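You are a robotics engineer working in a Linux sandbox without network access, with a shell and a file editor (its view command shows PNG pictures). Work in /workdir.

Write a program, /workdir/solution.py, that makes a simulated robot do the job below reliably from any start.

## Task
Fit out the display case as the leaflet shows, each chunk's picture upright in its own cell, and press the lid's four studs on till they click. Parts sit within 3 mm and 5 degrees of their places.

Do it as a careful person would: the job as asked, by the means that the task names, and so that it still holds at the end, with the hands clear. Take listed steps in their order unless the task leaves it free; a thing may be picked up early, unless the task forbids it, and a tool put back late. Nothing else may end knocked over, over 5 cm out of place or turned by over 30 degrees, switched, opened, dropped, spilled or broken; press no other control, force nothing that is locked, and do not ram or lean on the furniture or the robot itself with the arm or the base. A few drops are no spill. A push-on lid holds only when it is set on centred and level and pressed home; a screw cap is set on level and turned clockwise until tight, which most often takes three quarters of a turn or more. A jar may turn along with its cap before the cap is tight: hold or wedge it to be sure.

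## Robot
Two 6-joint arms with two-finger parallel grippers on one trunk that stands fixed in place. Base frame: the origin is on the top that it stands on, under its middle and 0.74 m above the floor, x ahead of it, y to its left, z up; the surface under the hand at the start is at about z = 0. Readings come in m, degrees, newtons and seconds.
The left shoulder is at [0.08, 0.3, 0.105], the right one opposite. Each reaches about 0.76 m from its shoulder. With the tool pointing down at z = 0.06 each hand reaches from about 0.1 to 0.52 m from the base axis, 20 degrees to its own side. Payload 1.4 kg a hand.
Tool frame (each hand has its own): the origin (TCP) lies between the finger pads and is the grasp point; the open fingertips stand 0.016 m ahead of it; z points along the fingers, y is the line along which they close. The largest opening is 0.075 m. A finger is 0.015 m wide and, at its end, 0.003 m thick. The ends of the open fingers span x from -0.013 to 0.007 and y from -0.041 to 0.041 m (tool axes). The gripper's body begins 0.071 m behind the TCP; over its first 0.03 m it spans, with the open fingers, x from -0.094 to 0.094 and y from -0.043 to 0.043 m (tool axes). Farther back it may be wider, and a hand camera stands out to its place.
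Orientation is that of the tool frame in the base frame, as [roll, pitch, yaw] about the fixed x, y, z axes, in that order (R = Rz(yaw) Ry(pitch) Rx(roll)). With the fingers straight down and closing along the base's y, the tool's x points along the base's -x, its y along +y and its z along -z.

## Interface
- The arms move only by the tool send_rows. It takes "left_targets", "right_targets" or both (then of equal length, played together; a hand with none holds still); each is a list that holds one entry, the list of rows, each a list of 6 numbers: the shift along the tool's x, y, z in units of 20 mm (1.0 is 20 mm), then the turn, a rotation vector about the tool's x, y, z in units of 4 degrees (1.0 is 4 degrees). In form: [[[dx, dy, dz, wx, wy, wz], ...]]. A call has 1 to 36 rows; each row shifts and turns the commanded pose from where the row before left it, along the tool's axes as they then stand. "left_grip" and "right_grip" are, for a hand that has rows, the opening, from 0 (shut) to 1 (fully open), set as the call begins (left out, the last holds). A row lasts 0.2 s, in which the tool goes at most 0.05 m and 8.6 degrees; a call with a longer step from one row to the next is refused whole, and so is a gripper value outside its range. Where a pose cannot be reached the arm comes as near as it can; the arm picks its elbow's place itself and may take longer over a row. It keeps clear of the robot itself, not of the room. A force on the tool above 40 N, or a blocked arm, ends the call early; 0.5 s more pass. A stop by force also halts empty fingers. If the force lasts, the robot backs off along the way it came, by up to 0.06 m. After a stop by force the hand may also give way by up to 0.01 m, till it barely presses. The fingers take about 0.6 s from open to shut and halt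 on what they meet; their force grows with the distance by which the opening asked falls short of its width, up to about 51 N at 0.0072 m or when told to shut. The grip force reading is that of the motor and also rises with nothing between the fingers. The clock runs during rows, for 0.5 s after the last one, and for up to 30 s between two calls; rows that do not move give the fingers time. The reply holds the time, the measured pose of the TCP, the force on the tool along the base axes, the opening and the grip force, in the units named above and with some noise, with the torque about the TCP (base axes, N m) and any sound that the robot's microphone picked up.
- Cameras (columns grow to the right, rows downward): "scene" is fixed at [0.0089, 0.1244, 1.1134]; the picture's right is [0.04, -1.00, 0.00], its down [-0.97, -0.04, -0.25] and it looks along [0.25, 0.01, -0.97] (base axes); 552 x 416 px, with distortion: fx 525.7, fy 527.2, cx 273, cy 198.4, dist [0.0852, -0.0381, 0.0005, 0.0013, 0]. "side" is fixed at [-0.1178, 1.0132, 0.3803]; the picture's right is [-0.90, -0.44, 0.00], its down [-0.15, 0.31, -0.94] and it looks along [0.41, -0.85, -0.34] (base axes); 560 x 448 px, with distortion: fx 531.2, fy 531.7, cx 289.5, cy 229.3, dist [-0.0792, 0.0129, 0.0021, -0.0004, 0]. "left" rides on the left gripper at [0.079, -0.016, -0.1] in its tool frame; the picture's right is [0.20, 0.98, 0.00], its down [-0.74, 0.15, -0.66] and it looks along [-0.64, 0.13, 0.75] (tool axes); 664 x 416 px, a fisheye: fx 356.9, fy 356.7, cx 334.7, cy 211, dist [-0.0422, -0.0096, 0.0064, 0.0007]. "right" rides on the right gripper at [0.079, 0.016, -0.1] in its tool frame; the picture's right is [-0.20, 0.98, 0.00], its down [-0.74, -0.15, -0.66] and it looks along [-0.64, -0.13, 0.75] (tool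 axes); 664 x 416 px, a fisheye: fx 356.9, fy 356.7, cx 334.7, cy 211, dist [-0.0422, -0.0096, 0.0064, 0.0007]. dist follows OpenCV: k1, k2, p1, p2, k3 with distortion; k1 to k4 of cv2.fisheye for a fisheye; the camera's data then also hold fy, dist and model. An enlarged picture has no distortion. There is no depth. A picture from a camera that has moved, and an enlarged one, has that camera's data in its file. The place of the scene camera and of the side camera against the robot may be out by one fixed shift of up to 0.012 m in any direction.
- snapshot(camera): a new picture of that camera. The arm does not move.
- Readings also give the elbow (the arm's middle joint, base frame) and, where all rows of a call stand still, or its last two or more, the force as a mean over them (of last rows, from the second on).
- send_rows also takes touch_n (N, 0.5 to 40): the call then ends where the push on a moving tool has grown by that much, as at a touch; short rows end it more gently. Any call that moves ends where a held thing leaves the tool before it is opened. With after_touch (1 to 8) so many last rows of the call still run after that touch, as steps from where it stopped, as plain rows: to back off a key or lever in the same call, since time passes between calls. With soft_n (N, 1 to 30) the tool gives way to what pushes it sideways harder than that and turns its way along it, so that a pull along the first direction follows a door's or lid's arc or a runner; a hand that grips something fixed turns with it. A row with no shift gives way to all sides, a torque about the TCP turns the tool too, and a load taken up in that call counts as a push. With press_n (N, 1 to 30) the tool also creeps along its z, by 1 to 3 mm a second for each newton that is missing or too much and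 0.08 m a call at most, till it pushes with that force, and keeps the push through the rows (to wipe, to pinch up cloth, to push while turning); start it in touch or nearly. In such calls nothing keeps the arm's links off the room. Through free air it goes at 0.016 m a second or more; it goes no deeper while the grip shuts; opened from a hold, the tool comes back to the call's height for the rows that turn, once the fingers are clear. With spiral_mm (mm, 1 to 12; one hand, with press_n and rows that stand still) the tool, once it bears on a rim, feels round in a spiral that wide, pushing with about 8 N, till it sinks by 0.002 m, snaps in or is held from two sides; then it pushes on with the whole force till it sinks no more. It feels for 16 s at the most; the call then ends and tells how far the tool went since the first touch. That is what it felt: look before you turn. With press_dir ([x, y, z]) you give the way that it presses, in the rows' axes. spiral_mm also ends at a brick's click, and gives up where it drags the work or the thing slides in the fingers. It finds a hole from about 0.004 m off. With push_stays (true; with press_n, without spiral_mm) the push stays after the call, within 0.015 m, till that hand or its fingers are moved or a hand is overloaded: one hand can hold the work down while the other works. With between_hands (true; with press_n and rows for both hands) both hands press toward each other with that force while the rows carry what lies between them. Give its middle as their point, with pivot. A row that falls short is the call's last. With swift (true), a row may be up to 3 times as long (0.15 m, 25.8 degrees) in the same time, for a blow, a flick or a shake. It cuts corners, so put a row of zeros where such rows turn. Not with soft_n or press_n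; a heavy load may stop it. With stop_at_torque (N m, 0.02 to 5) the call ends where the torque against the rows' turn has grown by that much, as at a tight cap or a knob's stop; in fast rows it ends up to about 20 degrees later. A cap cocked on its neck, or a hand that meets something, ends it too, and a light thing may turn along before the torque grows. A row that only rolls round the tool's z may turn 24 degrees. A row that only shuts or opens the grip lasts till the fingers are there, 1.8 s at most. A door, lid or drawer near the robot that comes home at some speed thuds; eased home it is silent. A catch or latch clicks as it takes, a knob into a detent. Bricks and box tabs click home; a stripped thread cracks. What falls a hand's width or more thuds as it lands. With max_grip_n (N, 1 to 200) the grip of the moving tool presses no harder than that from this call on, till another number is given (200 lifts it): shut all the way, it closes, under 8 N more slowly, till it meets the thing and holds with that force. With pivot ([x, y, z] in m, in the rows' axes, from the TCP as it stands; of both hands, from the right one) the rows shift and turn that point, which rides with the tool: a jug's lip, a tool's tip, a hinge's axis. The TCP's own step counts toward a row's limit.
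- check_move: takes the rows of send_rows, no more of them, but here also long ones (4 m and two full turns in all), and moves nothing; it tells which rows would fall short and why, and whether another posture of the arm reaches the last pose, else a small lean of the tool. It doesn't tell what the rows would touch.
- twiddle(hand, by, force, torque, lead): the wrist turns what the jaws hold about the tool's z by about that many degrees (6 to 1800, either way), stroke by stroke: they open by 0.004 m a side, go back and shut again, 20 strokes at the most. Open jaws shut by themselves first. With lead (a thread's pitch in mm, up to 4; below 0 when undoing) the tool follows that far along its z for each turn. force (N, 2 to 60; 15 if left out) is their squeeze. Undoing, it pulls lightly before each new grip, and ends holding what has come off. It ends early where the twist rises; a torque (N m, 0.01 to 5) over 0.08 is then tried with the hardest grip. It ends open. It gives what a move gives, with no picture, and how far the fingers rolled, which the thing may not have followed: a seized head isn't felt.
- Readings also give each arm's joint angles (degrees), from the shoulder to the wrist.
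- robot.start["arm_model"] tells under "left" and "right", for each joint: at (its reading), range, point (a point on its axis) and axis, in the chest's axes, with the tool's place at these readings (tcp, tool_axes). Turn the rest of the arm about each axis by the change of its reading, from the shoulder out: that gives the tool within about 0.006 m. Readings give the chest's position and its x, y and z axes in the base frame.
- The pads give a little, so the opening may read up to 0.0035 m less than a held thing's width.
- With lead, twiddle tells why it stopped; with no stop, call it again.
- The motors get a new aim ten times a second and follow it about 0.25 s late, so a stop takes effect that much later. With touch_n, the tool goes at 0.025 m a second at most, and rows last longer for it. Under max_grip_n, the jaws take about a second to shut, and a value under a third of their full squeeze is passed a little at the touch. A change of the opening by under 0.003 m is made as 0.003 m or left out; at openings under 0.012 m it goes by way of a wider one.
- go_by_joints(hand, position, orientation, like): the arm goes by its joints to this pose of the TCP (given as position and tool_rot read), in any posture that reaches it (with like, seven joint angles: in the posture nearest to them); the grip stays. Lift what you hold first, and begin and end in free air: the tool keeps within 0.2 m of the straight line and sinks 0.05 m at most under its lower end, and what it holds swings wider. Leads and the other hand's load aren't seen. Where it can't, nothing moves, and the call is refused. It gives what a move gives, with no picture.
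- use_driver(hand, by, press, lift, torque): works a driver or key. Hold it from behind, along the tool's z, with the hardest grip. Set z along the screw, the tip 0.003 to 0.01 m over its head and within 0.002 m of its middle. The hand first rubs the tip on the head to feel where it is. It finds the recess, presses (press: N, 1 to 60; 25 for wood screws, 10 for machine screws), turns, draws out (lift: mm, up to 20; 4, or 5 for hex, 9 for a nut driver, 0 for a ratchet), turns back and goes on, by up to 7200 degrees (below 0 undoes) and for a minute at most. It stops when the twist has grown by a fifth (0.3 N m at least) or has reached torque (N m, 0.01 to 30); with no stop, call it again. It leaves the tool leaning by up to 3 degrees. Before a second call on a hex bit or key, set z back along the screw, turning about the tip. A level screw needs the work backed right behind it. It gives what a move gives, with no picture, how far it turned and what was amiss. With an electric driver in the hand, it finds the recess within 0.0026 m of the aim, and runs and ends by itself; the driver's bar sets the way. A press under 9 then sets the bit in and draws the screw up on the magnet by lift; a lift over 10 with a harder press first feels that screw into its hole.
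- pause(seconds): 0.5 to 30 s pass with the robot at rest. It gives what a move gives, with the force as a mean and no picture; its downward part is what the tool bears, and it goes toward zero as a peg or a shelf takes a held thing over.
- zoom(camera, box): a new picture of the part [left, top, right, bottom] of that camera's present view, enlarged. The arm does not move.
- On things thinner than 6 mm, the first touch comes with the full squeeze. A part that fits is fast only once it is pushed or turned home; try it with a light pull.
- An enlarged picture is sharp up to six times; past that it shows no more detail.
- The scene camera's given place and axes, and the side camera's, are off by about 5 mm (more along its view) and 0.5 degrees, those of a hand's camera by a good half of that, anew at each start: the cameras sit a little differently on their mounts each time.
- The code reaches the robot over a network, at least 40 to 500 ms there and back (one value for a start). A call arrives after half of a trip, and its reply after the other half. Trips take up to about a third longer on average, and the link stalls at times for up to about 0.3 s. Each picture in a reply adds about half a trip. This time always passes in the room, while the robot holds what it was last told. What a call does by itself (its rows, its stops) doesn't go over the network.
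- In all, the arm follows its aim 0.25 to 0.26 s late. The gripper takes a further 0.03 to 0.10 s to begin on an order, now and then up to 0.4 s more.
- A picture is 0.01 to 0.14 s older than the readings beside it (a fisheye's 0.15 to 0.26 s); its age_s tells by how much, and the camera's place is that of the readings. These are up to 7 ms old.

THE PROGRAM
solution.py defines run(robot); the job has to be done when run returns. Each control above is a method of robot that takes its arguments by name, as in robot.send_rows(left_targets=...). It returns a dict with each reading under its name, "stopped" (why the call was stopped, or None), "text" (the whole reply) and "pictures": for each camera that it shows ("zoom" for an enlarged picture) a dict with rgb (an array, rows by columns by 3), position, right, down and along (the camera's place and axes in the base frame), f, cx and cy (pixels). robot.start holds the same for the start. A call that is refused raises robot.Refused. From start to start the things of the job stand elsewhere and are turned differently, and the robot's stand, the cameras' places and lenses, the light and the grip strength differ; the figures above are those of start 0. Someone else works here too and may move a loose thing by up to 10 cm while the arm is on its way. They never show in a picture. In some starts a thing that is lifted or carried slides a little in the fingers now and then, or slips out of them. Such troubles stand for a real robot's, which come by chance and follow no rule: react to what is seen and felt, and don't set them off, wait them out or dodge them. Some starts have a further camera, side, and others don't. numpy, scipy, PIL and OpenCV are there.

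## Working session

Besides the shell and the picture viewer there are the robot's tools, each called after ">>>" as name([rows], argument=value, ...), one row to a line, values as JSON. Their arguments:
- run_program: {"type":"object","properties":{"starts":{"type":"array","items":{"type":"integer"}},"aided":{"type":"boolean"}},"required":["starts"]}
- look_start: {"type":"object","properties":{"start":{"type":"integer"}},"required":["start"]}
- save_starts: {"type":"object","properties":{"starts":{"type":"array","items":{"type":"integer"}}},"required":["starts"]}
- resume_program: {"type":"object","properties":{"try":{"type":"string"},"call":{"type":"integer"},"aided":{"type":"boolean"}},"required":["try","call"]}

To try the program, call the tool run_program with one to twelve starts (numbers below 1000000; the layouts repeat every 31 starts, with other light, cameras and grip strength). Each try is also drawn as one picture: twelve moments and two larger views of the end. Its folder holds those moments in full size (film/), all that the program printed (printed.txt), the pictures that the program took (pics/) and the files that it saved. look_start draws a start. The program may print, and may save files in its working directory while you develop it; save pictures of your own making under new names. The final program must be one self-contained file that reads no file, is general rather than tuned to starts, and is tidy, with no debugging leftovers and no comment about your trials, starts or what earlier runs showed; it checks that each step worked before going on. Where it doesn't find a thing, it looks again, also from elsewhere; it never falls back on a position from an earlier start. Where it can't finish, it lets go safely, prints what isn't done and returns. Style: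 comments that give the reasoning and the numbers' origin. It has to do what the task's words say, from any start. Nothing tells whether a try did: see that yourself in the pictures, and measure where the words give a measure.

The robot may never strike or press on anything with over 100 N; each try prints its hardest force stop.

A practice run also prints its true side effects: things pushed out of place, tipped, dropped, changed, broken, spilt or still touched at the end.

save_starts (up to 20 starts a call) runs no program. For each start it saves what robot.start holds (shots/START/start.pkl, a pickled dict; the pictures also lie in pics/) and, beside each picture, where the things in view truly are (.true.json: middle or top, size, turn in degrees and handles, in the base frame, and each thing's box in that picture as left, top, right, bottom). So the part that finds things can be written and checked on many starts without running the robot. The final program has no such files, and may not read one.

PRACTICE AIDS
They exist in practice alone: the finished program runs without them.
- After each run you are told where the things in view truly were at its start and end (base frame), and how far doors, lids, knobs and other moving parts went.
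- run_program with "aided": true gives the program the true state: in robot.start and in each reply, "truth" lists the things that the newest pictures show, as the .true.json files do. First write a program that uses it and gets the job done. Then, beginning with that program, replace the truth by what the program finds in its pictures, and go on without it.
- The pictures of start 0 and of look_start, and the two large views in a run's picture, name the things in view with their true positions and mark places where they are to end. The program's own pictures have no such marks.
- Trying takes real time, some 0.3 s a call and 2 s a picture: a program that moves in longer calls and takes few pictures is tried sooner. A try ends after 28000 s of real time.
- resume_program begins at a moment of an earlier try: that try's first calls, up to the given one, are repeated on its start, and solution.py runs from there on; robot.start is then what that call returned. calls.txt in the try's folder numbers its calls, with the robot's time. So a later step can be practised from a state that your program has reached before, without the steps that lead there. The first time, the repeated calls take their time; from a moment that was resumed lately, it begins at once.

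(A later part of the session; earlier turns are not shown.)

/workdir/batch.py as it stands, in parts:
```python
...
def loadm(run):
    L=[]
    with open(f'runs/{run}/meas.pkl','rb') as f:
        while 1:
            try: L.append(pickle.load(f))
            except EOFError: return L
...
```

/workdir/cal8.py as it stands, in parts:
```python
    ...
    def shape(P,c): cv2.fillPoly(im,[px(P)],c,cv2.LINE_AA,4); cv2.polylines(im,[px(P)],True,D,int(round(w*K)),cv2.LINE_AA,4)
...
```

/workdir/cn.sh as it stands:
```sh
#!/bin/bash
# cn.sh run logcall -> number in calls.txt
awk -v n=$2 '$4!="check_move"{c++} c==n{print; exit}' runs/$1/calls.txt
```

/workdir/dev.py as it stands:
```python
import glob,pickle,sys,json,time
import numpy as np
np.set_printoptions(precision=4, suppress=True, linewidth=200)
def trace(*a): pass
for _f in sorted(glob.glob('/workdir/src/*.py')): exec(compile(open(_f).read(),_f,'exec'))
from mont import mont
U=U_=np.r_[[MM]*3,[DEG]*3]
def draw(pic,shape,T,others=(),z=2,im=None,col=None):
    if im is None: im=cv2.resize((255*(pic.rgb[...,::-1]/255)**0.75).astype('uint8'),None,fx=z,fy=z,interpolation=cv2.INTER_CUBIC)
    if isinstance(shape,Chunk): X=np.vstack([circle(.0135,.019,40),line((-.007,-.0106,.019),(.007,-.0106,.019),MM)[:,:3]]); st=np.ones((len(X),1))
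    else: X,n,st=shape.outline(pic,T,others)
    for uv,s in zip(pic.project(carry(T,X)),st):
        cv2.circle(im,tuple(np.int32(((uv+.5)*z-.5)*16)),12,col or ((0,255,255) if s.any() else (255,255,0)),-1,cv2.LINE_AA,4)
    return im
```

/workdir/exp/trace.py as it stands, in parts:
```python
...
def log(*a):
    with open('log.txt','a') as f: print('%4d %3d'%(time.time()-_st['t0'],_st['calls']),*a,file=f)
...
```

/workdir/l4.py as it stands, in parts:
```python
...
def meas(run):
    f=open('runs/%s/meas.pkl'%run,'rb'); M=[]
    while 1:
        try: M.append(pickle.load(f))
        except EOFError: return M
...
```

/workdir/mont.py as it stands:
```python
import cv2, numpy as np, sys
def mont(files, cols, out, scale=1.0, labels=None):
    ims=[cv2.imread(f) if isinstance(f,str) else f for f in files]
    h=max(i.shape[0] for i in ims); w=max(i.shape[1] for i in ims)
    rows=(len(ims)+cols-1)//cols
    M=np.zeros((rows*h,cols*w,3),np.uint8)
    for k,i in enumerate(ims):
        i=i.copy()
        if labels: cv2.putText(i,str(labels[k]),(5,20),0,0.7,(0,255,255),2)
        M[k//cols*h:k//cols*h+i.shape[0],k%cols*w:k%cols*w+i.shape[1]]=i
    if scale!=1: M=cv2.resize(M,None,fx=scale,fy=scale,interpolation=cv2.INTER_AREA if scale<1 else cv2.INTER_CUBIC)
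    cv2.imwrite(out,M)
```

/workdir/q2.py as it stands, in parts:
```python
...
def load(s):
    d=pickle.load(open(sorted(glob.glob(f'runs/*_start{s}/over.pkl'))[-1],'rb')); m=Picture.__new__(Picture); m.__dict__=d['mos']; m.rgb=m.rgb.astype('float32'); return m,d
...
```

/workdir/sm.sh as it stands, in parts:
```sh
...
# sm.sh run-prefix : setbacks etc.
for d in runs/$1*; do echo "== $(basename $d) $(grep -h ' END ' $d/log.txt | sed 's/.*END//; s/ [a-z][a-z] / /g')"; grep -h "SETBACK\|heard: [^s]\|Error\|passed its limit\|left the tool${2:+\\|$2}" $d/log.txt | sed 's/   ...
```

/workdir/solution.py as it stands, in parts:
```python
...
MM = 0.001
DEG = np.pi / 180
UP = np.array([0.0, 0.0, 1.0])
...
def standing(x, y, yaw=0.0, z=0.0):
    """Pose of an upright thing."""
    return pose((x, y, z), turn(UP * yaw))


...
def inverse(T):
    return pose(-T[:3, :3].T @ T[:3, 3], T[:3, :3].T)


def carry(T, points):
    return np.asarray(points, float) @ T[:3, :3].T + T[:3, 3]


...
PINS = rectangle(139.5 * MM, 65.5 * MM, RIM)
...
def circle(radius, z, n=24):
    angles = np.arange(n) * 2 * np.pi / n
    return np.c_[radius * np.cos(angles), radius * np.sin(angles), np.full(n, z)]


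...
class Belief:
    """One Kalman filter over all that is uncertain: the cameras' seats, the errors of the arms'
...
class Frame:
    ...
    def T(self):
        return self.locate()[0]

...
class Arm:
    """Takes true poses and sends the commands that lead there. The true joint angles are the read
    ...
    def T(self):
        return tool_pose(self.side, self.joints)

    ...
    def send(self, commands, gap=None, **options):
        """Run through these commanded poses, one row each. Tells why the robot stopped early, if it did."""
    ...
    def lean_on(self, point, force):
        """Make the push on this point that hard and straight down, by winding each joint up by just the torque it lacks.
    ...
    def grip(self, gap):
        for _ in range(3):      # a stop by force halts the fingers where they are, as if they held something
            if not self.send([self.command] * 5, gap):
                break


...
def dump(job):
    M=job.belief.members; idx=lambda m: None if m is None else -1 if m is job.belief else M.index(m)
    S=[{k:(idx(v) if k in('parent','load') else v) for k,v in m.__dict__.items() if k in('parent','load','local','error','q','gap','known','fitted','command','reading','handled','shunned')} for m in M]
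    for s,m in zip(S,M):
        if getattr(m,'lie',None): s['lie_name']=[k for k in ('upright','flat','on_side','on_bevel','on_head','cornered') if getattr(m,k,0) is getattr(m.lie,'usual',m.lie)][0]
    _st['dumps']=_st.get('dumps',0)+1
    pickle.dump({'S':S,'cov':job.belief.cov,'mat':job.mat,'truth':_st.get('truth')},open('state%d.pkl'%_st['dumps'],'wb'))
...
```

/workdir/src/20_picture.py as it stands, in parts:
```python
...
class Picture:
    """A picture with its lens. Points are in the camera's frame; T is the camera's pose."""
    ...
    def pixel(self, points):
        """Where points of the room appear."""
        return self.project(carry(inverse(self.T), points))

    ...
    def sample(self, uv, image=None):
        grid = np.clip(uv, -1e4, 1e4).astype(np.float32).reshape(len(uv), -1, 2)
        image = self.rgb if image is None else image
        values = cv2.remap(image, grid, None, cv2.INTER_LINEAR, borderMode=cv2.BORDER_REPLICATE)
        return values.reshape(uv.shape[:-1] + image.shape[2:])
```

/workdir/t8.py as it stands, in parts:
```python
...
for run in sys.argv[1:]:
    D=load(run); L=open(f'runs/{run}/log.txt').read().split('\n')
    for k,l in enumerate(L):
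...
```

```bash
cd /workdir && for s in 97 122; do echo == $s; awk '/plan stud 1/{p=1} p' runs/057_start$s/log.txt | grep -B1 "leant\|eased\|touch \|thumb\|JOLT" | grep -v "^--\|sought\|touch " | sed 's/head pan.*\]//; s/  */ /g; s/ gap [0-9.]*//; s/^ *[0-9]* //' | awk '/leant|eased/{sub(/^[0-9]+/,""); printf " |%s",$0; next}{printf "\n%s",$0}' | cut -c1-170; done
```

```text
== 97

672 send l 15 {'press_n': 3} [417.6 144.2 62.4] F [-0.33, -0.12, 3.91] 
676 send l 7 {} [416.3 141.5 55.9] F [-0.34, -0.01, 8.38]  | leant 11 [-1.79 0.57 -1.61 0.23 0.84 0.18] [-0.07 -0.06 0. ]
677 send l 7 {} [415.8 142.5 54.6] F [2.24, -1.37, 17.0]  | leant 17 [-2.31 1.6 -2.87 0.11 0.56 0.19] [-0.02 -0.04 -0.01]
678 send l 7 {} [416.5 142. 54.2] F [-0.48, 0.61, 18.0]  | leant 22 [-1.57 1.07 -3.32 0.31 0.92 0.08] [ 0. -0.07 0.02]
679 send l 7 {} [414.3 142.4 51.5] F [0.77, -0.27, 22.39] heard: snap | leant 26 [-3.71 1.45 -6.04 0.43 1.2 -0.03] [ 0.03 -0.1 -0.02]
681 send l 7 {} [417.2 142.2 55.3] F [-0.22, 0.96, 2.7]  | eased [-0.92 1.32 -2.19 0.04 0.63 0.28] [-0.07 -0.21 -0.04]
709 send l 15 {'press_n': 3} [140. 135.8 65.6] F [0.81, 0.19, 3.03] 
710 send l 7 {} [141.1 135.6 65.1] F [1.15, 1.11, 10.05]  | leant 11 [ 1.07 -0.17 -0.53 -0.05 0.19 0.08] [ 0.02 -0.07 0.01]
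711 send l 7 {} [142.2 135.8 64.5] F [0.64, 0.75, 14.29]  | leant 17 [ 2.18 0.03 -1.08 0.04 -0.09 0.29] [ 0.01 -0.09 0. ]
712 send l 7 {} [141.9 135.7 64.1] F [1.26, 0.32, 19.12]  | leant 22 [ 1.88 -0.08 -1.46 -0.11 -0.24 0.14] [ 0.02 -0.13 -0.02]
713 send l 7 {} [142.1 135.8 63. ] F [1.74, 0.12, 20.77] heard: snap | leant 26 [ 2.1 0. -2.56 -0.02 -0.22 0.01] [-0.03 -0.08 -0.03]
715 send l 7 {} [142.1 135.4 64.1] F [-2.02, 1.08, 2.66]  | eased [ 2.07 -0.39 -1.48 -0.13 -0.14 -0.17] [-0.07 0.02 0.04]
743 send l 15 {'press_n': 3} [142.7 8.1 63.7] F [0.32, 0.08, 2.89] 
744 send l 7 {} [143.1 8.6 62.6] F [0.24, 0.93, 9.6]  | leant 11 [ 0.33 0.46 -1.06 0.04 -0.06 0. ] [ 0.01 -0.09 0.01]
745 send l 7 {} [142.4 9.1 62.2] F [0.06, 0.96, 12.45]  | leant 17 [-0.37 0.94 -1.46 0.11 0. 0.09] [ 0. -0.1 -0.02]
746 send l 7 {} [142.1 10.3 60.7] F [0.21, -0.47, 17.21] heard: snap | leant 22 [-0.69 2.1 -2.96 0.41 0.08 0.08] [ 0.07 -0.08 -0.03]
748 send l 7 {} [142. 8.8 62.3] F [0.86, -1.2, 2.91]  | eased [-0.94 0.58 -1.33 -0.1 0.17 0.09] [ 0.03 0.01 -0.02]
774 send l 15 {'press_n': 3} [422.7 9. 63.3] F [1.2, -0.01, 3.05] 
775 send l 7 {} [423.8 10.6 62.3] F [0.18, 0.49, 8.2]  | leant 11 [ 1.12 1.63 -0.94 0.14 -0.23 0.16] [ 0.1 -0.02 -0.02]
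776 send l 7 {} [423.5 11.1 60.6] F [-1.46, 1.62, 14.35]  | leant 17 [ 0.84 2.13 -2.64 0.4 0.01 0.09] [ 0.1 0.01 -0.01]
777 send l 7 {} [422.2 12.9 58.6] F [0.22, -0.07, 19.08] heard: snap | leant 22 [-0.43 3.97 -4.66 0.58 0.36 0.2 ] [ 0.09 -0.13 0.01]
779 send l 7 {} [422.6 11. 61.7] F [-2.35, 0.46, 1.78]  | eased [-0.05 2.05 -1.58 0.26 0.33 0.22] [-0.09 0.02 -0.02]
== 122

615 send l 15 {'press_n': 3} [422.8 69.8 57.1] F [0.27, 0.39, 2.51] 
616 send l 7 {} [423.6 71.2 56.4] F [-0.3, 0.37, 7.4]  | leant 11 [ 0.77 1.34 -0.71 0.1 -0.02 0.09] [0.04 0.04 0.03]
617 send l 7 {} [422.9 71.2 55. ] F [0.76, 0.57, 16.23]  | leant 17 [ 0.04 1.32 -2.1 0.19 -0.04 -0.01] [ 0.05 0. -0.01]
618 send l 7 {} [422.7 71.4 54.1] F [-0.42, 1.17, 20.82]  | leant 22 [-0.13 1.48 -2.99 0.16 0.37 0.25] [-0.01 0. 0.05]
619 send l 7 {} [422.2 72.1 52.5] F [-0.76, 0.58, 22.42] heard: snap | leant 26 [-0.63 2.17 -4.57 0.28 0.44 0.23] [ 0.01 -0.02 0.01]
621 send l 7 {} [423. 71.6 55.5] F [-0.12, 0.3, 3.64]  | eased [ 0.13 1.67 -1.62 0.31 0.04 0.07] [-0.05 0.03 -0.03]
646 send l 15 {'press_n': 3} [409. 350.4 59.2] F [0.13, 0.15, 2.43] 
647 send l 7 {} [408.6 350.5 58.5] F [-1.08, -0.15, 6.48]  | leant 11 [-0.37 0.23 -0.69 -0.32 0.08 0.03] [ 0.03 0.04 -0.03]
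648 send l 7 {} [407.7 349.9 57. ] F [1.13, 1.38, 18.06]  | leant 17 [-1.27 -0.31 -2.15 -0.59 -0.02 0.04] [ 0.07 0. -0.03]
649 send l 7 {} [408. 350. 56.8] F [-0.01, 0.57, 19.26]  | leant 22 [-0.96 -0.19 -2.37 -0.53 0.11 0.05] [0.02 0.01 0. ]
650 send l 7 {} [408.4 350.5 55.6] F [-1.62, -0.22, 19.69] heard: snap | leant 26 [-0.52 0.33 -3.6 -0.44 0.46 0.05] [ 0.05 -0.06 0.03]
652 send l 7 {} [408.5 350.4 57.5] F [0.85, -0.06, 5.41]  | eased [-0.47 0.24 -1.72 -0.21 0.12 -0.23] [-0.04 0.02 0.05]
681 send l 15 {'press_n': 3} [277.2 346.4 60.4] F [0.1, -0.09, 3.04] 
682 send l 7 {} [276.8 345.7 59.9] F [1.08, -0.62, 9.08]  | leant 11 [-0.4 -0.69 -0.5 0.1 0.11 -0.2 ] [-0.08 -0.01 0. ]
683 send l 7 {} [276.9 346.2 59.5] F [-0.58, -0.89, 13.53]  | leant 17 [-0.28 -0.19 -0.89 0.1 0.11 -0. ] [-0.08 0.03 -0.03]
684 send l 7 {} [277.1 345.2 57.9] F [-0.35, -0.19, 19.2] heard: snap | leant 22 [-0.07 -1.15 -2.45 -0.08 0.09 -0.2 ] [-0.07 0.14 0.02]
686 send l 7 {} [277.6 346.5 59. ] F [-1.46, -0.23, 2.04]  | eased [ 0.44 0.16 -1.36 0.02 0.19 -0. ] [-0.01 0.07 0. ]
745 send l 15 {'press_n': 3} [290. 64.1 60.3] F [0.15, -0.27, 2.93] 
746 send l 7 {} [290. 64.6 59.9] F [-1.0, 1.31, 5.02]  | leant 11 [-0.03 0.38 -0.38 0.13 0.39 0. ] [0. 0.03 0.01]
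747 send l 7 {} [290. 65.7 58.7] F [0.73, -0.7, 14.58]  | leant 17 [-0.09 1.4 -1.54 0.02 0.53 0.2 ] [-0.03 -0.01 0.05]
748 send l 7 {} [290.4 65.2 57.7] F [0.7, 0.23, 17.58] heard: snap | leant 22 [ 0.31 0.9 -2.55 0.02 0.53 0.2 ] [-0.04 0.02 -0.07]
750 send l 7 {} [289.6 64.8 59.1] F [-0.3, 0.39, 1.34]  | eased [-0.56 0.43 -1.11 -0.2 0.59 0. ] [ 0.09 0.09 -0.04]
```

```bash
cd /workdir && export OMP_NUM_THREADS=1 PYTHONPATH=.:$PYTHONPATH && cat > ch4.py <<'E'
# ch4.py run : truth changes during the stud stage
import pickle,sys,re,numpy as np
for run in sys.argv[1:]:
    print('==',run)
    call={int(m.group(2)):int(m.group(1)) for l in open(f'runs/{run}/log.txt') if (m:=re.match(r' *\d+ +(\d+) +fit#(\d+)',l))}
    f=open(f'runs/{run}/meas.pkl','rb'); P={}; on=False; last=0
    while 1:
        try: m=pickle.load(f)
        except EOFError: break
        on|=m['name'].startswith('stud')
        N={t['name'][:3]:np.r_[np.array(t['centre'][:2])*1000,t['yaw']] for t in m['truth'] or [] if 'chunk' in t['name'] or 'case' in t['name'] or 'lid' in t['name']}
        D={k:(v-P[k]).round().astype(int).tolist() for k,v in N.items() if k in P and np.abs(v-P[k]).max()>0.5}; P.update(N)
        if on and D: print(last,'-',call[m['n']],m['load'],str(D).replace("'","").replace(', ',','))
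        last=call[m['n']]
E
python ch4.py 057_start120 057_start122 057_start97; for s in 120; do echo == $s; awk '/plan stud 1/{p=1} p' runs/057_start$s/log.txt | grep -B1 "leant\|eased\|touch \|thumb\|JOLT\|spiral" | grep -v "^--\|sought\|touch " | sed 's/head pan.*\]//; s/  */ /g; s/ gap [0-9.]*//; s/^ *[0-9]* //' | awk '/leant|eased/{sub(/^[0-9]+/,""); printf " |%s",$0; next}{printf "\n%s",$0}' | cut -c1-150; done; tail -3 runs/057_start120/calls.txt | cut -c1-300
```

```text
== 057_start120
572 - 583 None {gre: [-1,0,0],bla: [-1,0,0]}
604 - 615 None {cle: [0,1,0]}
636 - 647 None {dis: [0,-1,0],red: [0,0,-1],blu: [0,-1,0],ora: [-1,-1,0],pur: [-1,-1,0],cle: [0,-2,0]}
674 - 684 None {ora: [1,0,0],cle: [1,0,0]}
== 057_start122
613 - 624 None {red: [0,-1,0],pin: [0,-1,0]}
644 - 655 None {gre: [1,0,0]}
660 - 666 stud 3 {bla: [1,0,0],cle: [1,-1,-1]}
679 - 689 None {dis: [-1,0,-1],yel: [0,0,-1],blu: [0,0,-1],pin: [-1,0,-1],bla: [-1,0,0],pur: [0,0,-1],cle: [-1,0,0]}
== 057_start97
101 - 105 short divider 2 {dis: [0,1,0]}
137 - 142 None {red: [33,61,2]}
144 - 150 red chunk {red: [-46,336,-80]}
150 - 152 red chunk {red: [12,-10,0]}
152 - 155 red chunk {red: [-1,1,0]}
155 - 157 red chunk {red: [0,0,1]}
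157 - 160 None {red: [0,0,-1]}
164 - 170 yellow chunk {yel: [-47,205,62]}
170 - 172 yellow chunk {yel: [1,5,0]}
172 - 175 yellow chunk {yel: [-2,1,1]}
175 - 177 yellow chunk {yel: [1,-3,-1]}
177 - 179 yellow chunk {yel: [1,3,0]}
179 - 181 yellow chunk {yel: [-1,-1,0]}
188 - 194 blue chunk {blu: [133,549,-152]}
194 - 196 blue chunk {blu: [6,10,0]}
196 - 199 blue chunk {blu: [-2,3,-1]}
199 - 201 blue chunk {blu: [-1,-3,0]}
203 - 205 blue chunk {blu: [2,3,0]}
207 - 209 blue chunk {blu: [-2,-1,0]}
218 - 224 pink chunk {pin: [-135,311,-129]}
224 - 231 None {pin: [3,-1,2]}
233 - 239 pink chunk {pin: [213,179,1]}
239 - 241 pink chunk {pin: [-4,-1,-1]}
241 - 244 pink chunk {pin: [3,-3,0]}
244 - 246 pink chunk {pin: [-1,1,0]}
246 - 248 pink chunk {pin: [-1,1,0]}
248 - 250 pink chunk {pin: [3,-3,0]}
250 - 252 pink chunk {pin: [-2,2,0]}
252 - 254 pink chunk {pin: [-1,0,0]}
262 - 269 green chunk {gre: [-171,559,-101]}
269 - 271 green chunk {gre: [-2,-2,1]}
271 - 274 green chunk {gre: [-2,1,1]}
274 - 276 green chunk {gre: [1,0,-1]}
278 - 280 green chunk {gre: [3,0,0]}
280 - 282 green chunk {gre: [0,-1,0]}
289 - 294 black chunk {bla: [-37,211,17]}
294 - 296 black chunk {bla: [2,-1,-1]}
296 - 299 black chunk {bla: [0,2,1]}
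308 - 314 orange chunk {ora: [34,578,-30]}
314 - 316 orange chunk {ora: [7,0,0]}
316 - 319 orange chunk {ora: [0,-1,0]}
319 - 321 orange chunk {ora: [-1,2,0]}
321 - 323 orange chunk {ora: [0,-1,0]}
323 - 325 orange chunk {ora: [0,-1,0]}
325 - 327 orange chunk {ora: [-2,2,-1]}
336 - 341 purple chunk {pur: [207,195,126]}
341 - 343 purple chunk {pur: [4,11,1]}
343 - 346 purple chunk {pur: [-3,2,-1]}
346 - 348 purple chunk {pur: [1,0,0]}
348 - 350 purple chunk {pur: [0,-1,0]}
363 - 367 lid {cle: [-20,-2,-1]}
367 - 369 lid {cle: [-268,402,-307]}
369 - 371 lid {cle: [11,9,-1]}
371 - 373 lid {cle: [-1,0,0]}
373 - 377 lid {cle: [-1,-1,360]}
391 - 396 lid {cle: [27,-289,-32]}
396 - 403 None {cle: [6,1,1]}
410 - 414 lid {cle: [-7,-3,0]}
414 - 416 lid {cle: [-28,291,-328]}
416 - 418 lid {cle: [2,-1,359]}
418 - 420 lid {cle: [2,1,-360]}
420 - 422 lid {cle: [-1,3,360]}
422 - 424 lid {cle: [0,-3,0]}
424 - 428 lid {cle: [-1,0,-360]}
441 - 447 lid {cle: [21,-289,329]}
447 - 454 None {cle: [13,3,0]}
461 - 465 lid {cle: [-8,-3,0]}
465 - 467 lid {cle: [-24,288,-329]}
467 - 469 lid {cle: [-2,2,360]}
469 - 471 lid {cle: [1,-1,0]}
471 - 475 lid {cle: [0,1,0]}
475 - 478 None {cle: [0,-1,0]}
489 - 494 lid {dis: [0,-1,1],red: [0,0,-1],yel: [0,0,2],blu: [0,0,2],pin: [0,1,0],gre: [0,2,0],bla: [0,1,-1],pur: [0,1,1],cle: [23,-290,-31]}
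494 - 501 None {cle: [7,3,0]}
507 - 512 green chunk {gre: [-2,0,0]}
512 - 514 green chunk {gre: [0,-2,1]}
514 - 517 green chunk {gre: [0,-1,-1]}
526 - 532 black chunk {bla: [0,-5,1]}
532 - 534 black chunk {bla: [-2,1,0]}
534 - 537 black chunk {bla: [2,1,0]}
537 - 539 black chunk {bla: [0,-2,0]}
541 - 543 black chunk {bla: [0,3,0]}
553 - 557 lid {cle: [-6,-1,0]}
557 - 559 lid {cle: [-26,287,-328]}
559 - 561 lid {cle: [2,-1,-1]}
561 - 563 lid {cle: [0,3,0]}
563 - 567 lid {cle: [0,-1,0]}
581 - 587 lid {cle: [20,-291,329]}
587 - 594 None {cle: [12,6,0]}
600 - 605 yellow chunk {yel: [0,-4,0]}
605 - 607 yellow chunk {yel: [-1,3,-1]}
607 - 610 yellow chunk {yel: [1,-2,-1]}
610 - 612 yellow chunk {yel: [1,1,1]}
612 - 614 yellow chunk {yel: [-1,0,0]}
624 - 628 lid {cle: [-7,-3,0]}
628 - 630 lid {cle: [-28,288,-328]}
630 - 632 lid {cle: [5,-1,-1]}
632 - 634 lid {cle: [-2,1,0]}
634 - 638 lid {pur: [0,-1,0],cle: [0,-1,0]}
670 - 684 None {dis: [0,-1,0],red: [0,1,0]}
707 - 718 None {red: [0,-1,0],yel: [0,-1,0]}
772 - 782 None {dis: [0,-1,0],blu: [-1,0,0],pin: [0,-1,1],ora: [0,-1,0],pur: [-1,0,0],cle: [0,-2,1]}
== 120

574 send l 15 {'press_n': 3} [433.9 200.9 60.3] F [0.2, 0.16, 2.5] 
575 send l 7 {} [433.5 201.7 59.4] F [-1.19, -0.01, 6.93]  | leant 11 [-0.41 0.71 -0.89 0.19 0.08 -0. ] [ 0.05 -0.02 0.01]
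576 send l 7 {} [432.5 202.1 58.4] F [1.19, 0.65, 16.06]  | leant 17 [-1.37 1.06 -1.89 0.34 0.66 0.01] [ 0.03 -0.04 0. ]
577 send l 7 {} [432.6 201.3 57.8] F [-1.09, 0.53, 18.67]  | leant 22 [-1.3 0.17 -2.49 0.34 0.67 -0.1 ] [ 0.12 -0.06 0.04]
578 send l 7 {} [432. 202.5 55.7] F [-0.6, 0.43, 22.03] heard: snap | leant 26 [-1.89 1.26 -4.58 0.56 1.04 0.1 ] [ 0.02 -0.13 0.06]
580 send l 7 {} [433.2 201.9 58.8] F [2.06, 0.18, 5.76]  | eased [-0.79 0.58 -1.52 0.48 0.17 0.37] [-0.11 0.17 0. ]
606 send l 15 {'press_n': 3} [156.7 158.3 60.8] F [0.64, -0.4, 2.87] 
607 send l 7 {} [157.8 157.5 59.9] F [0.17, 0.05, 7.37]  | leant 11 [ 1.09 -0.79 -0.89 -0.01 -0.1 0. ] [-0.04 0. 0.01]
608 send l 7 {} [158.7 157.7 59.4] F [0.3, -0.11, 14.0]  | leant 17 [ 2.03 -0.56 -1.39 -0.11 -0.19 0.45] [ 0. -0.05 0. ]
609 send l 7 {} [158.7 157. 59.1] F [-0.37, 0.61, 15.33]  | leant 22 [ 2.04 -1.24 -1.68 -0.12 -0.28 0.26] [ 0.04 0.01 -0.02]
610 send l 7 {} [159.1 156.9 57.8] F [-0.28, 0.75, 21.66] heard: snap | leant 26 [ 2.43 -1.33 -2.98 -0.02 -0.39 0.24] [ 0.03 -0.03 0.02]
612 send l 7 {} [158.5 157.1 58.6] F [-1.29, 1.23, 6.04]  | eased [ 1.85 -1.12 -2.19 -0.03 -0.39 -0.05] [-0.03 -0.02 -0.02]
638 send l 15 {'press_n': 3} [178.7 27.3 63.6] F [0.58, 1.36, 3.2] 
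639 send l 7 {} [179.1 28.2 62.7] F [2.15, 0.84, 9.79]  | leant 11 [ 0.41 0.89 -0.89 0.07 0.06 0.26] [ 0.06 0.02 -0.01]
640 send l 7 {} [179.7 28.5 62. ] F [1.03, 1.25, 14.38]  | leant 17 [ 1. 1.19 -1.59 0.07 0.06 0.46] [ 0.05 -0.03 0.01]
641 send l 7 {} [179.3 28.7 61.3] F [1.62, 1.62, 20.33]  | leant 22 [ 0.61 1.38 -2.28 0.28 0.24 0.55] [ 0.05 -0.03 0. ]
642 send l 7 {} [180.3 29.4 60. ] F [0.09, 1.17, 22.61] heard: snap | leant 26 [ 1.61 2.05 -3.56 0.61 0.13 0.48] [ 0.02 -0.12 0.03]
644 send l 7 {} [180.6 28.8 62.1] F [1.34, -0.83, 4.72]  | eased [ 1.89 1.47 -1.48 0.39 -0.18 0.52] [0.01 0.12 0. ]
676 send l 15 {'press_n': 3} [449.4 67.6 62.7] F [1.42, -1.6, 2.83] 
677 send l 7 {} [449.6 67. 61.9] F [-2.64, 0.88, 4.2]  | leant 11 [ 0.2 -0.62 -0.78 0.16 0.08 -0.02] [ 0.02 -0.04 0.03]
678 send l 7 {} [448.7 68. 59.3] F [-0.05, -0.57, 17.26]  | leant 17 [-0.72 0.38 -3.38 0.37 0.07 -0.04] [ 0.05 -0.07 -0.03]
679 send l 7 {} [448.9 68.7 57.9] F [-1.09, -0.62, 19.8] heard: snap | leant 22 [-0.49 1.04 -4.74 0.64 0.53 0.06] [ 0.11 -0.12 0.02]
681 send l 7 {} [448.7 67.8 60.7] F [1.83, -1.96, 5.58]  | eased [-0.73 0.15 -2. 0.58 -0.16 -0. ] [ 0.23 -0.02 0.03]
698 1384.7 s snapshot
699 1390.4 s send_rows
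700 1390.5 s snapshot
```

```bash
cd /workdir && export OMP_NUM_THREADS=1 PYTHONPATH=.:$PYTHONPATH && ./cn.sh 057_start120 641; ./cn.sh 057_start122 683; ./cn.sh 057_start97 776; sed -n 640,660p runs/057_start120/calls.txt | tr '\n' ';'; sed -n 1,45p src/20_picture.py; cat > exp/rs.py <<'E'
# raw resume with scene tracking
np.set_printoptions(precision=1, suppress=True, linewidth=250)
class Probe:
    def __init__(s,robot,side='left'):
        s.robot=robot; s.arm=Arm(robot,side,Belief()); r=robot.snapshot(camera='scene'); T=r['truth']; P=Picture(r['pictures']['scene'],'scene')
        c=[t for t in T if t['name'].startswith('disp')][0]; s.C=standing(*c['centre'][:2],c['yaw']*DEG)
        pins=carry(s.C,np.array(PINS)); s.pin=pins[np.linalg.norm(pins-s.arm.T[:3,3],axis=1).argmin()]
        sx=-np.sign(carry(inverse(s.C),s.pin)[0])
        s.pts=carry(s.C,np.array([(sx*139,65,40),(sx*139,-65,40),(sx*102,31,26),(sx*102,-31,26)])*MM)
        uv=P.pixel(s.pts); m=uv.mean(0); s.box=[int(v) for v in np.r_[m-52,m+52]]; s.ref=None; s.look('start')
    def look(s,tag):
        P=Picture(s.robot.zoom(camera='scene',box=s.box)['pictures']['zoom'],'scene'); g=np.arange(-12,12.1,.3)*MM
        G=np.stack([*np.meshgrid(g,g),0*np.add.outer(g,g)],-1)@s.C[:3,:3].T
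        ims=[np.float32(P.sample(P.pixel((p+G).reshape(-1,3))).reshape(len(g),len(g),3).mean(2)) for p in s.pts]
        s.ref=s.ref or ims; out=[]
        for a,b in zip(s.ref,ims):
            try: out.append(cv2.findTransformECC(a,b,np.eye(2,3,dtype='f'),cv2.MOTION_TRANSLATION)[1][:,2]*.3)
            except cv2.error: out.append(np.full(2,np.nan))
        a=s.arm; print(tag,a.reading[:3,3]/MM,'F',a.felt[:3],'M',(a.felt[3:]*100).round().astype(int),'clk',a.clicks,'pins',*out[:2],'chunks',*out[2:])
def trace(*a): pass
E
cat > /tmp/r1.py <<'E'
def run(robot):
    p=Probe(robot); a=p.arm
    for f in 23,26,28,30:
        a.lean_on(a.T[:3,3],f); p.look(f)
        if a.clicks: break
    for f in a.bearing/3,0:
        a.lean_on(a.T[:3,3],f); p.look('ease')
    a.command=a.reading; a.grip(0.032); p.look('open')
E
cat src/*.py exp/rs.py /tmp/r1.py > solution.py
```

```text
653 1309.3 s send_rows
690 1470.0 s send_rows
791 1583.0 s send_rows
640 1288.9 s send_rows;641 1289.1 s snapshot;642 1289.4 s zoom;643 1293.2 s send_rows;644 1293.4 s snapshot;645 1293.7 s zoom;646 1297.3 s send_rows;647 1297.5 s snapshot;648 1297.8 s zoom;649 1299.4 s send_rows;650 1303.1 s send_rows;651 1305.2 s send_rows;652 1307.2 s send_rows;653 1309.3 s send_rows;654 1311.3 s send_rows;655 1313.4 s send_rows;656 1315.5 s send_rows;657 1317.3 s send_rows;658 1319.4 s send_rows;659 1319.5 s snapshot;660 1324.9 s send_rows;# ---------------------------------------------------------------- pictures

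def tint(rgb):
    """Log red/green, log blue/green and log brightness: the light shifts these, but
    leaves the step between two neighbouring materials nearly the same."""
    v = np.log(np.maximum(rgb, 0) + 6.0)
    return np.stack([v[..., 0] - v[..., 1], v[..., 2] - v[..., 1], np.log(rgb.mean(-1) + 6.0)], -1)


class Picture:
    """A picture with its lens. Points are in the camera's frame; T is the camera's pose."""

    def __init__(self, data, camera=None):
        self.camera, self.shows_arms = camera, True
        self.rgb = cv2.GaussianBlur(data["rgb"].astype(np.float32), (0, 0), 0.7)
        self.height, self.width = self.rgb.shape[:2]
        self.focal = np.array([data["f"], data.get("fy", data["f"])])
        self.centre = np.array([data["cx"], data["cy"]]) - 0.5      # given from the first pixel's corner
        self.model, self.dist = data.get("model"), data.get("dist")
        u, _, v = np.linalg.svd(np.c_[data["right"], data["down"], data["along"]])
        self.T = pose(data["position"], u @ v)

    def _bend(self, t):
        k, t2 = self.dist, t * t
        return 1 + t2 * (k[0] + t2 * (k[1] + t2 * (k[2] + t2 * k[3])))

    def _distort(self, ab):
        k, a, b = self.dist, ab[..., 0], ab[..., 1]
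        r2 = np.minimum(a * a + b * b, 2.2)         # the polynomial folds back far outside the picture
        s = 1 + r2 * (k[0] + r2 * (k[1] + r2 * k[4]))
        return np.stack([a * s + 2 * k[2] * a * b + k[3] * (r2 + 2 * a * a),
                         b * s + k[2] * (r2 + 2 * b * b) + 2 * k[3] * a * b], -1)

    def project(self, X):
        X = np.asarray(X, float)
        if self.model == "fisheye":
            r = np.hypot(X[..., 0], X[..., 1]) + 1e-12
            t = np.arctan2(r, X[..., 2])
            ab = X[..., :2] * (t * self._bend(t) / r)[..., None]
        else:
            ab = X[..., :2] / np.maximum(X[..., 2:], 1e-3)
            if self.model == "radial":
                ab = self._distort(ab)
        return ab * self.focal + self.centre
```

>>> resume_program(try="057_start120", call=653, aided=true)

```text
start 120: the program ran to its end; ended at 1319 s after 10 calls; force stops 0; side effects: case lid is still touched; picture: runs/058_start120/film.png
truly, at the start (base frame, m): display case middle [0.306, 0.116, 0.024], turned 9.0 degrees; long divider middle [0.319, 0.394, 0.019], turned -73.0 degrees; short divider middle [0.227, 0.366, 0.019], turned -73.0 degrees; short divider middle [0.257, 0.375, 0.019], turned -73.0 degrees; short divider middle [0.288, 0.385, 0.019], turned -73.0 degrees; red painted chunk middle [0.252, -0.109, 0.01], turned 163.0 degrees; yellow painted chunk middle [0.398, -0.308, 0.01], turned -171.0 degrees; blue painted chunk middle [0.207, -0.034, 0.01], turned -84.0 degrees; pink painted chunk middle [0.438, -0.084, 0.01], turned -162.0 degrees; green painted chunk middle [0.084, -0.121, 0.01], turned -147.0 degrees; black painted chunk middle [0.156, -0.269, 0.01], turned 151.0 degrees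; orange painted chunk middle [0.194, -0.205, 0.01], turned -105.0 degrees; purple painted chunk middle [0.346, -0.138, 0.01], turned 123.0 degrees; clear lid middle [0.56, -0.318, 0.012], turned -72.0 degrees; press stud middle [0.464, 0.607, 0.008], turned -94.0 degrees; press stud middle [0.389, 0.431, 0.008], turned 51.0 degrees
truly, at the end (base frame, m): display case middle [0.306, 0.115, 0.024], turned 9.0 degrees; long divider middle [0.306, 0.115, 0.022], turned 9.0 degrees; short divider middle [0.373, 0.125, 0.022], turned -81.0 degrees; short divider middle [0.239, 0.105, 0.022], turned -81.0 degrees; short divider middle [0.306, 0.115, 0.022], turned -81.0 degrees; red painted chunk middle [0.2, 0.131, 0.018], turned 9.0 degrees; yellow painted chunk middle [0.267, 0.141, 0.018], turned 9.0 degrees; blue painted chunk middle [0.334, 0.153, 0.018], turned 9.0 degrees; pink painted chunk middle [0.401, 0.164, 0.018], turned 9.0 degrees; green painted chunk middle [0.209, 0.071, 0.018], turned 8.0 degrees; black painted chunk middle [0.277, 0.081, 0.018], turned 10.0 degrees; purple painted chunk middle [0.41, 0.103, 0.018], turned 9.0 degrees; clear lid middle [0.306, 0.115, 0.048], turned -171.0 degrees; press stud middle [0.464, 0.607, 0.008], turned -94.0 degrees; press stud middle [0.434, 0.2, 0.048], turned 73.0 degrees; press stud middle [0.179, 0.03, 0.048], turned 168.0 degrees
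start [179.4  28.7  61.2] F [ 2.6  1.4 20. ] M [ 7 -3  0] clk 0 pins [-0. -0.] [0. 0.] chunks [0. 0.] [ 0. -0.]
23 [180.8  29.6  60.2] F [ 1.4  0.1 20.6] M [ 1 -6 -2] clk 1 pins [-0.7 -1.4] [-0.8 -1.3] chunks [-0.5 -1.1] [-0.9 -0.5]
ease [181.5  29.2  61.1] F [-1.2 -0.3 10.2] M [-4  3  2] clk 1 pins [-0.8 -1. ] [-0.8 -1.1] chunks [-0.6 -1. ] [-1.3 -0.1]
ease [180.1  28.3  61.8] F [-1.2  1.5  5.2] M [-8  9  3] clk 1 pins [-1.7 -1.2] [-1.  -1.7] chunks [-0.9 -1.6] [-1.4 -0.6]
open [183.2  30.9  59.3] F [-0.7  1.3  0.9] M [-1  0 -1] clk 1 pins [-1.5 -1.3] [-1.  -1.9] chunks [-1.7 -1.9] [-1.3 -0.8]
```

```bash
cd /workdir && export OMP_NUM_THREADS=1 PYTHONPATH=.:$PYTHONPATH && cat > /tmp/r1.py <<'E'
import pickle
def run(robot):
    p=Probe(robot); a=p.arm; out=[]
    def shot(t):
        r=robot.snapshot(camera='left')
        out.append((t,r['pictures']['left'],robot.zoom(camera='left',box=[250,130,420,300])['pictures']['zoom'],robot.zoom(camera='scene',box=p.box)['pictures']['zoom'],r['truth']))
        print(t,a.reading[:3,3]/MM,a.felt[:3],a.clicks,[(x['centre'],x['yaw'],x['tilt']) for x in r['truth'] if x['name'][:4] in('pres','clea','disp')])
    shot('start')
    for f in 23,26,28,30:
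        a.lean_on(a.T[:3,3],f); shot(f)
        if a.clicks: break
    pickle.dump(out,open('out.pkl','wb'))
E
cat src/*.py exp/rs.py /tmp/r1.py > solution.py
```

```text
(no output)
```

>>> resume_program(try="057_start120", call=653, aided=true)

```text
start 120: the program ran to its end; ended at 1313 s after 9 calls; force stops 0; side effects: case stud2 is still touched; picture: runs/059_start120/film.png
truly, at the start (base frame, m): display case middle [0.306, 0.116, 0.024], turned 9.0 degrees; long divider middle [0.319, 0.394, 0.019], turned -73.0 degrees; short divider middle [0.227, 0.366, 0.019], turned -73.0 degrees; short divider middle [0.257, 0.375, 0.019], turned -73.0 degrees; short divider middle [0.288, 0.385, 0.019], turned -73.0 degrees; red painted chunk middle [0.252, -0.109, 0.01], turned 163.0 degrees; yellow painted chunk middle [0.398, -0.308, 0.01], turned -171.0 degrees; blue painted chunk middle [0.207, -0.034, 0.01], turned -84.0 degrees; pink painted chunk middle [0.438, -0.084, 0.01], turned -162.0 degrees; green painted chunk middle [0.084, -0.121, 0.01], turned -147.0 degrees; black painted chunk middle [0.156, -0.269, 0.01], turned 151.0 degrees; orange painted chunk middle [0.194, -0.205, 0.01], turned -105.0 degrees; purple painted chunk middle [0.346, -0.138, 0.01], turned 123.0 degrees; clear lid middle [0.56, -0.318, 0.012], turned -72.0 degrees; press stud middle [0.464, 0.607, 0.008], turned -94.0 degrees; press stud middle [0.389, 0.431, 0.008], turned 51.0 degrees
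truly, at the end (base frame, m): display case middle [0.306, 0.115, 0.024], turned 9.0 degrees; long divider middle [0.306, 0.115, 0.022], turned 9.0 degrees; short divider middle [0.373, 0.125, 0.022], turned -81.0 degrees; short divider middle [0.239, 0.105, 0.022], turned -81.0 degrees; short divider middle [0.306, 0.115, 0.022], turned -81.0 degrees; red painted chunk middle [0.2, 0.131, 0.018], turned 9.0 degrees; yellow painted chunk middle [0.267, 0.141, 0.018], turned 9.0 degrees; blue painted chunk middle [0.334, 0.153, 0.018], turned 9.0 degrees; pink painted chunk middle [0.401, 0.164, 0.018], turned 9.0 degrees; green painted chunk middle [0.209, 0.071, 0.017], turned 8.0 degrees; black painted chunk middle [0.277, 0.081, 0.018], turned 10.0 degrees; orange painted chunk middle [0.344, 0.091, 0.018], turned 9.0 degrees; purple painted chunk middle [0.41, 0.103, 0.018], turned 9.0 degrees; clear lid middle [0.306, 0.115, 0.048], turned -171.0 degrees; press stud middle [0.464, 0.607, 0.008], turned -94.0 degrees; press stud middle [0.434, 0.2, 0.048], turned 73.0 degrees
start [179.4  28.7  61.2] F [ 2.6  1.4 20. ] M [ 7 -3  0] clk 0 pins [-0. -0.] [-0.  0.] chunks [-0. -0.] [-0.  0.]
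start [179.4  28.7  61.2] [ 2.6  1.4 20. ] 0 [([0.306, 0.115, 0.024], 9.0, 0), ([0.306, 0.115, 0.048], -171.0, 0), ([0.464, 0.607, 0.008], -94.0, 0), ([0.434, 0.2, 0.048], 73.0, 0)]
23 [180.5  29.4  60. ] [ 1.3 -0.1 20.5] 1 [([0.306, 0.115, 0.024], 9.0, 0), ([0.306, 0.115, 0.048], -171.0, 0), ([0.464, 0.607, 0.008], -94.0, 0), ([0.434, 0.2, 0.048], 73.0, 0)]
```

```bash
cd /workdir && python - <<'E'
import pickle,numpy as np,cv2
o=pickle.load(open('runs/059_start120/out.pkl','rb'))
def ov(k):
    a,b=(cv2.cvtColor(x[k]['rgb'],cv2.COLOR_RGB2GRAY) for x in o[:2]); return np.dstack([b,b,a])
A=ov(1); A=cv2.resize(A,None,fx=1.6,fy=1.6); B=ov(3); B=cv2.resize(B,(A.shape[0],A.shape[0]))
cv2.imwrite('v/a.png',(255*(np.hstack([A,B])/255)**.7).astype('uint8'))
E
```

```text
(no output)
```

View /workdir/v/a.png

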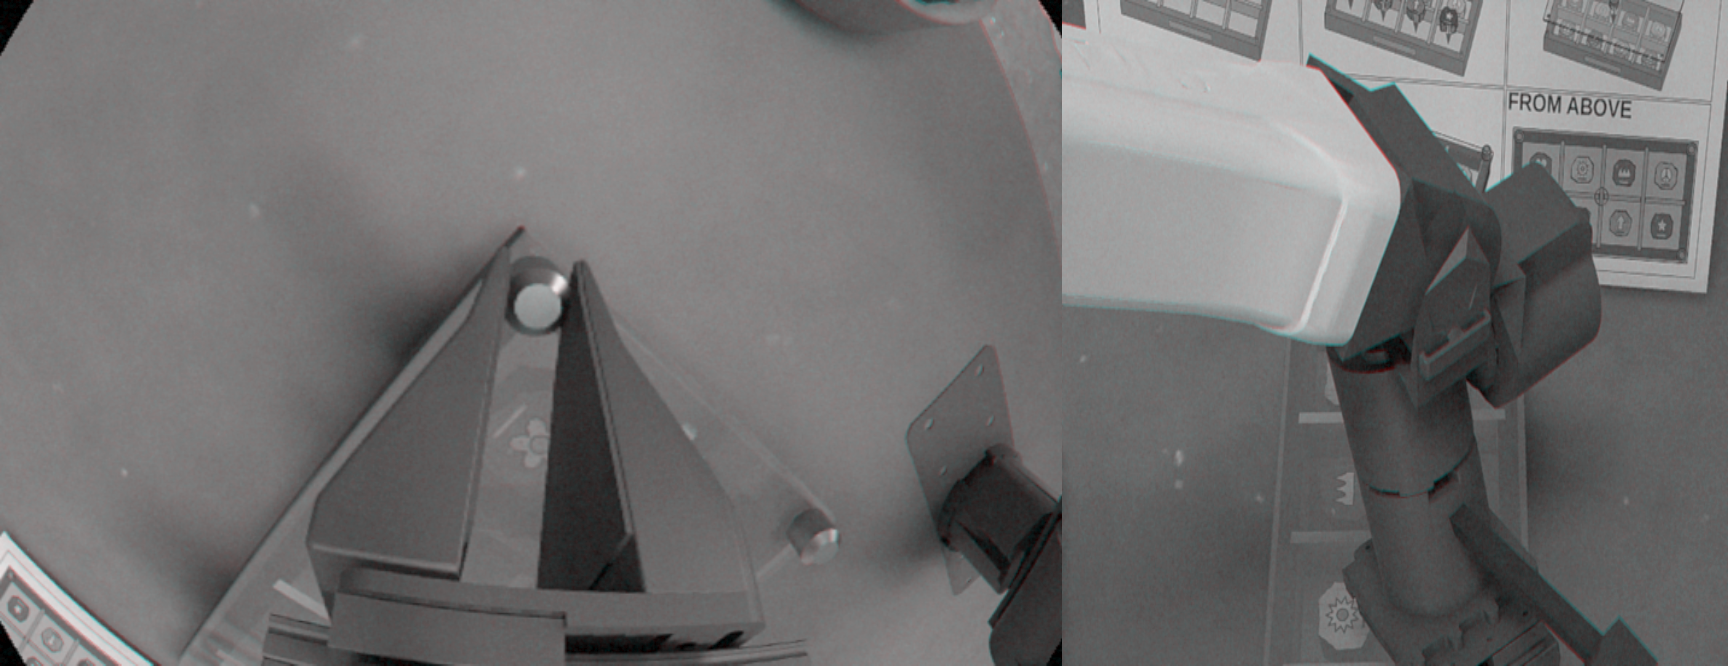

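```bash
cd /workdir && export OMP_NUM_THREADS=1 PYTHONPATH=.:$PYTHONPATH; awk '$2>=630 && $2<=638' runs/057_start120/log.txt | grep -v "in hand\|fit#" | sed 's/head pan.*\]//; s/  */ /g' | cut -c1-150; cat > exp/rs.py <<'E'
# raw resume with scene pictures
import pickle
np.set_printoptions(precision=1, suppress=True, linewidth=250)
class Probe:
    def __init__(s,robot,side='left'):
        s.robot=robot; s.arm=Arm(robot,side,Belief()); r=robot.snapshot(camera='scene'); T=r['truth']; P=Picture(r['pictures']['scene'],'scene')
        c=[t for t in T if t['name'].startswith('disp')][0]; s.C=standing(*c['centre'][:2],c['yaw']*DEG)
        uv=P.pixel(carry(s.C,np.array(PINS))); s.box=[int(v) for v in np.r_[uv.min(0)-14,uv.max(0)+14]]; s.out=[]; s.P={}; s.look('start')
    def look(s,tag):
        r=s.robot.zoom(camera='scene',box=s.box); s.out.append((tag,r['pictures']['zoom'],s.C)); pickle.dump(s.out,open('out.pkl','wb'))
        N={t['name'][:3]:np.r_[np.array(t['centre'])/MM,t['yaw']] for t in r['truth'] if 'chunk' in t['name'] or t['name'][:3] in('dis','cle')}
        D={k:(v-s.P[k]).round().astype(int).tolist() for k,v in N.items() if k in s.P and np.abs(v-s.P[k]).max()>0.5}; s.P.update(N)
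        if tag=='start': D={k:N[k].round().astype(int).tolist() for k in('dis','cle')}
        a=s.arm; print(tag,a.reading[:3,3]/MM,'F',a.felt[:3],'M',(a.felt[3:]*100).round().astype(int),'clk',a.clicks,str(D).replace("'","").replace(', ',','))
def trace(*a): pass
def press(a,f,n=7,**k): a.send([a.command]*n,press_n=f,press_dir=(a.reading[:3,:3].T@-UP).tolist(),**k)
E
cat > /tmp/r1.py <<'E'
def run(robot):
    p=Probe(robot); a=p.arm
    press(a,3,15); p.look('press')
    for f in 11,17,22,26,28:
        a.lean_on(a.T[:3,3],f); p.look(f)
        if a.clicks: break
    for f in a.bearing/3,0:
        a.lean_on(a.T[:3,3],f); p.look('ease')
    a.command=a.reading; a.grip(0.032); p.look('open')
E
cat src/*.py exp/rs.py /tmp/r1.py > solution.py
cat > rsv.py <<'E'
# rsv.py run : per-call shift of patches of the case (case axes, mm) from scene zooms
from dev import *
import sys
np.set_printoptions(precision=1,suppress=True,linewidth=200)
o=pickle.load(open(f'runs/{sys.argv[1]}/out.pkl','rb')); C=o[0][2]
pts=[(x,y,36) for y in (68,-68) for x in (-139,-68,0,68,139)]+[((k%4-1.5)*68,(0.5-k//4)*62,26) for k in range(8)]
g=np.arange(-14,14.1,.4)*MM; G=np.stack([*np.meshgrid(g,g),0*np.add.outer(g,g)],-1)
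Ps=[Picture(x[1],'scene') for x in o]; print(' '*14,*[str(x[0]).center(9) for x in o[1:]])
for p in pts:
    ims=[cv2.GaussianBlur(np.float32(P.sample(P.pixel(carry(C,(np.array(p)*MM+G).reshape(-1,3)))).reshape(len(g),len(g),3).mean(2)),(0,0),1.2) for P in Ps]
    out=[]
    for b in ims[1:]:
        try: out.append('%4.1f,%4.1f'%tuple(cv2.findTransformECC(ims[0],b,np.eye(2,3,dtype='f'),cv2.MOTION_TRANSLATION)[1][:,2]*.4))
        except cv2.error: out.append('    -    ')
    print(('%d,%d'%p[:2]).ljust(14),*out)
im=o[-1][1]['rgb'][...,::-1].copy()
for uv in Ps[0].pixel(carry(C,np.array(pts)*MM)): cv2.circle(im,tuple(uv.astype(int)),3,(0,0,255),-1)
cv2.imwrite('v/a.png',im)
E
```

```text
1514 631 send l 15 {} [180.3 29.1 71.2] F [0.5, 0.1, -0.4] gap 0.0148 
1516 633 line up [-1.34 0.18 10.78 0.26 0.48 -0.23] 1.3695124948877773
1519 634 send l 14 {} [180.1 28. 71.5] F [0.4, 0.8, 0.2] gap 0.0148 
1522 636 line up [-0.7 -0.17 10.9 0.08 0.08 -0.2 ] 0.7269063801854135
1524 637 send l 4 {} [180.6 27.7 70.5] F [-0.04, 0.61, 0.46] gap 0.0148 
1532 638 send l 15 {'press_n': 3} [178.7 27.3 63.6] F [0.58, 1.36, 3.2] gap 0.0148 
1532 638 touch [ 0.27 -1.77 3.26 -0.77 -0.35 -0.07]
1532 638 sought [ 0.27 -1.77 3.26 -0.77 -0.35 -0.07]
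```

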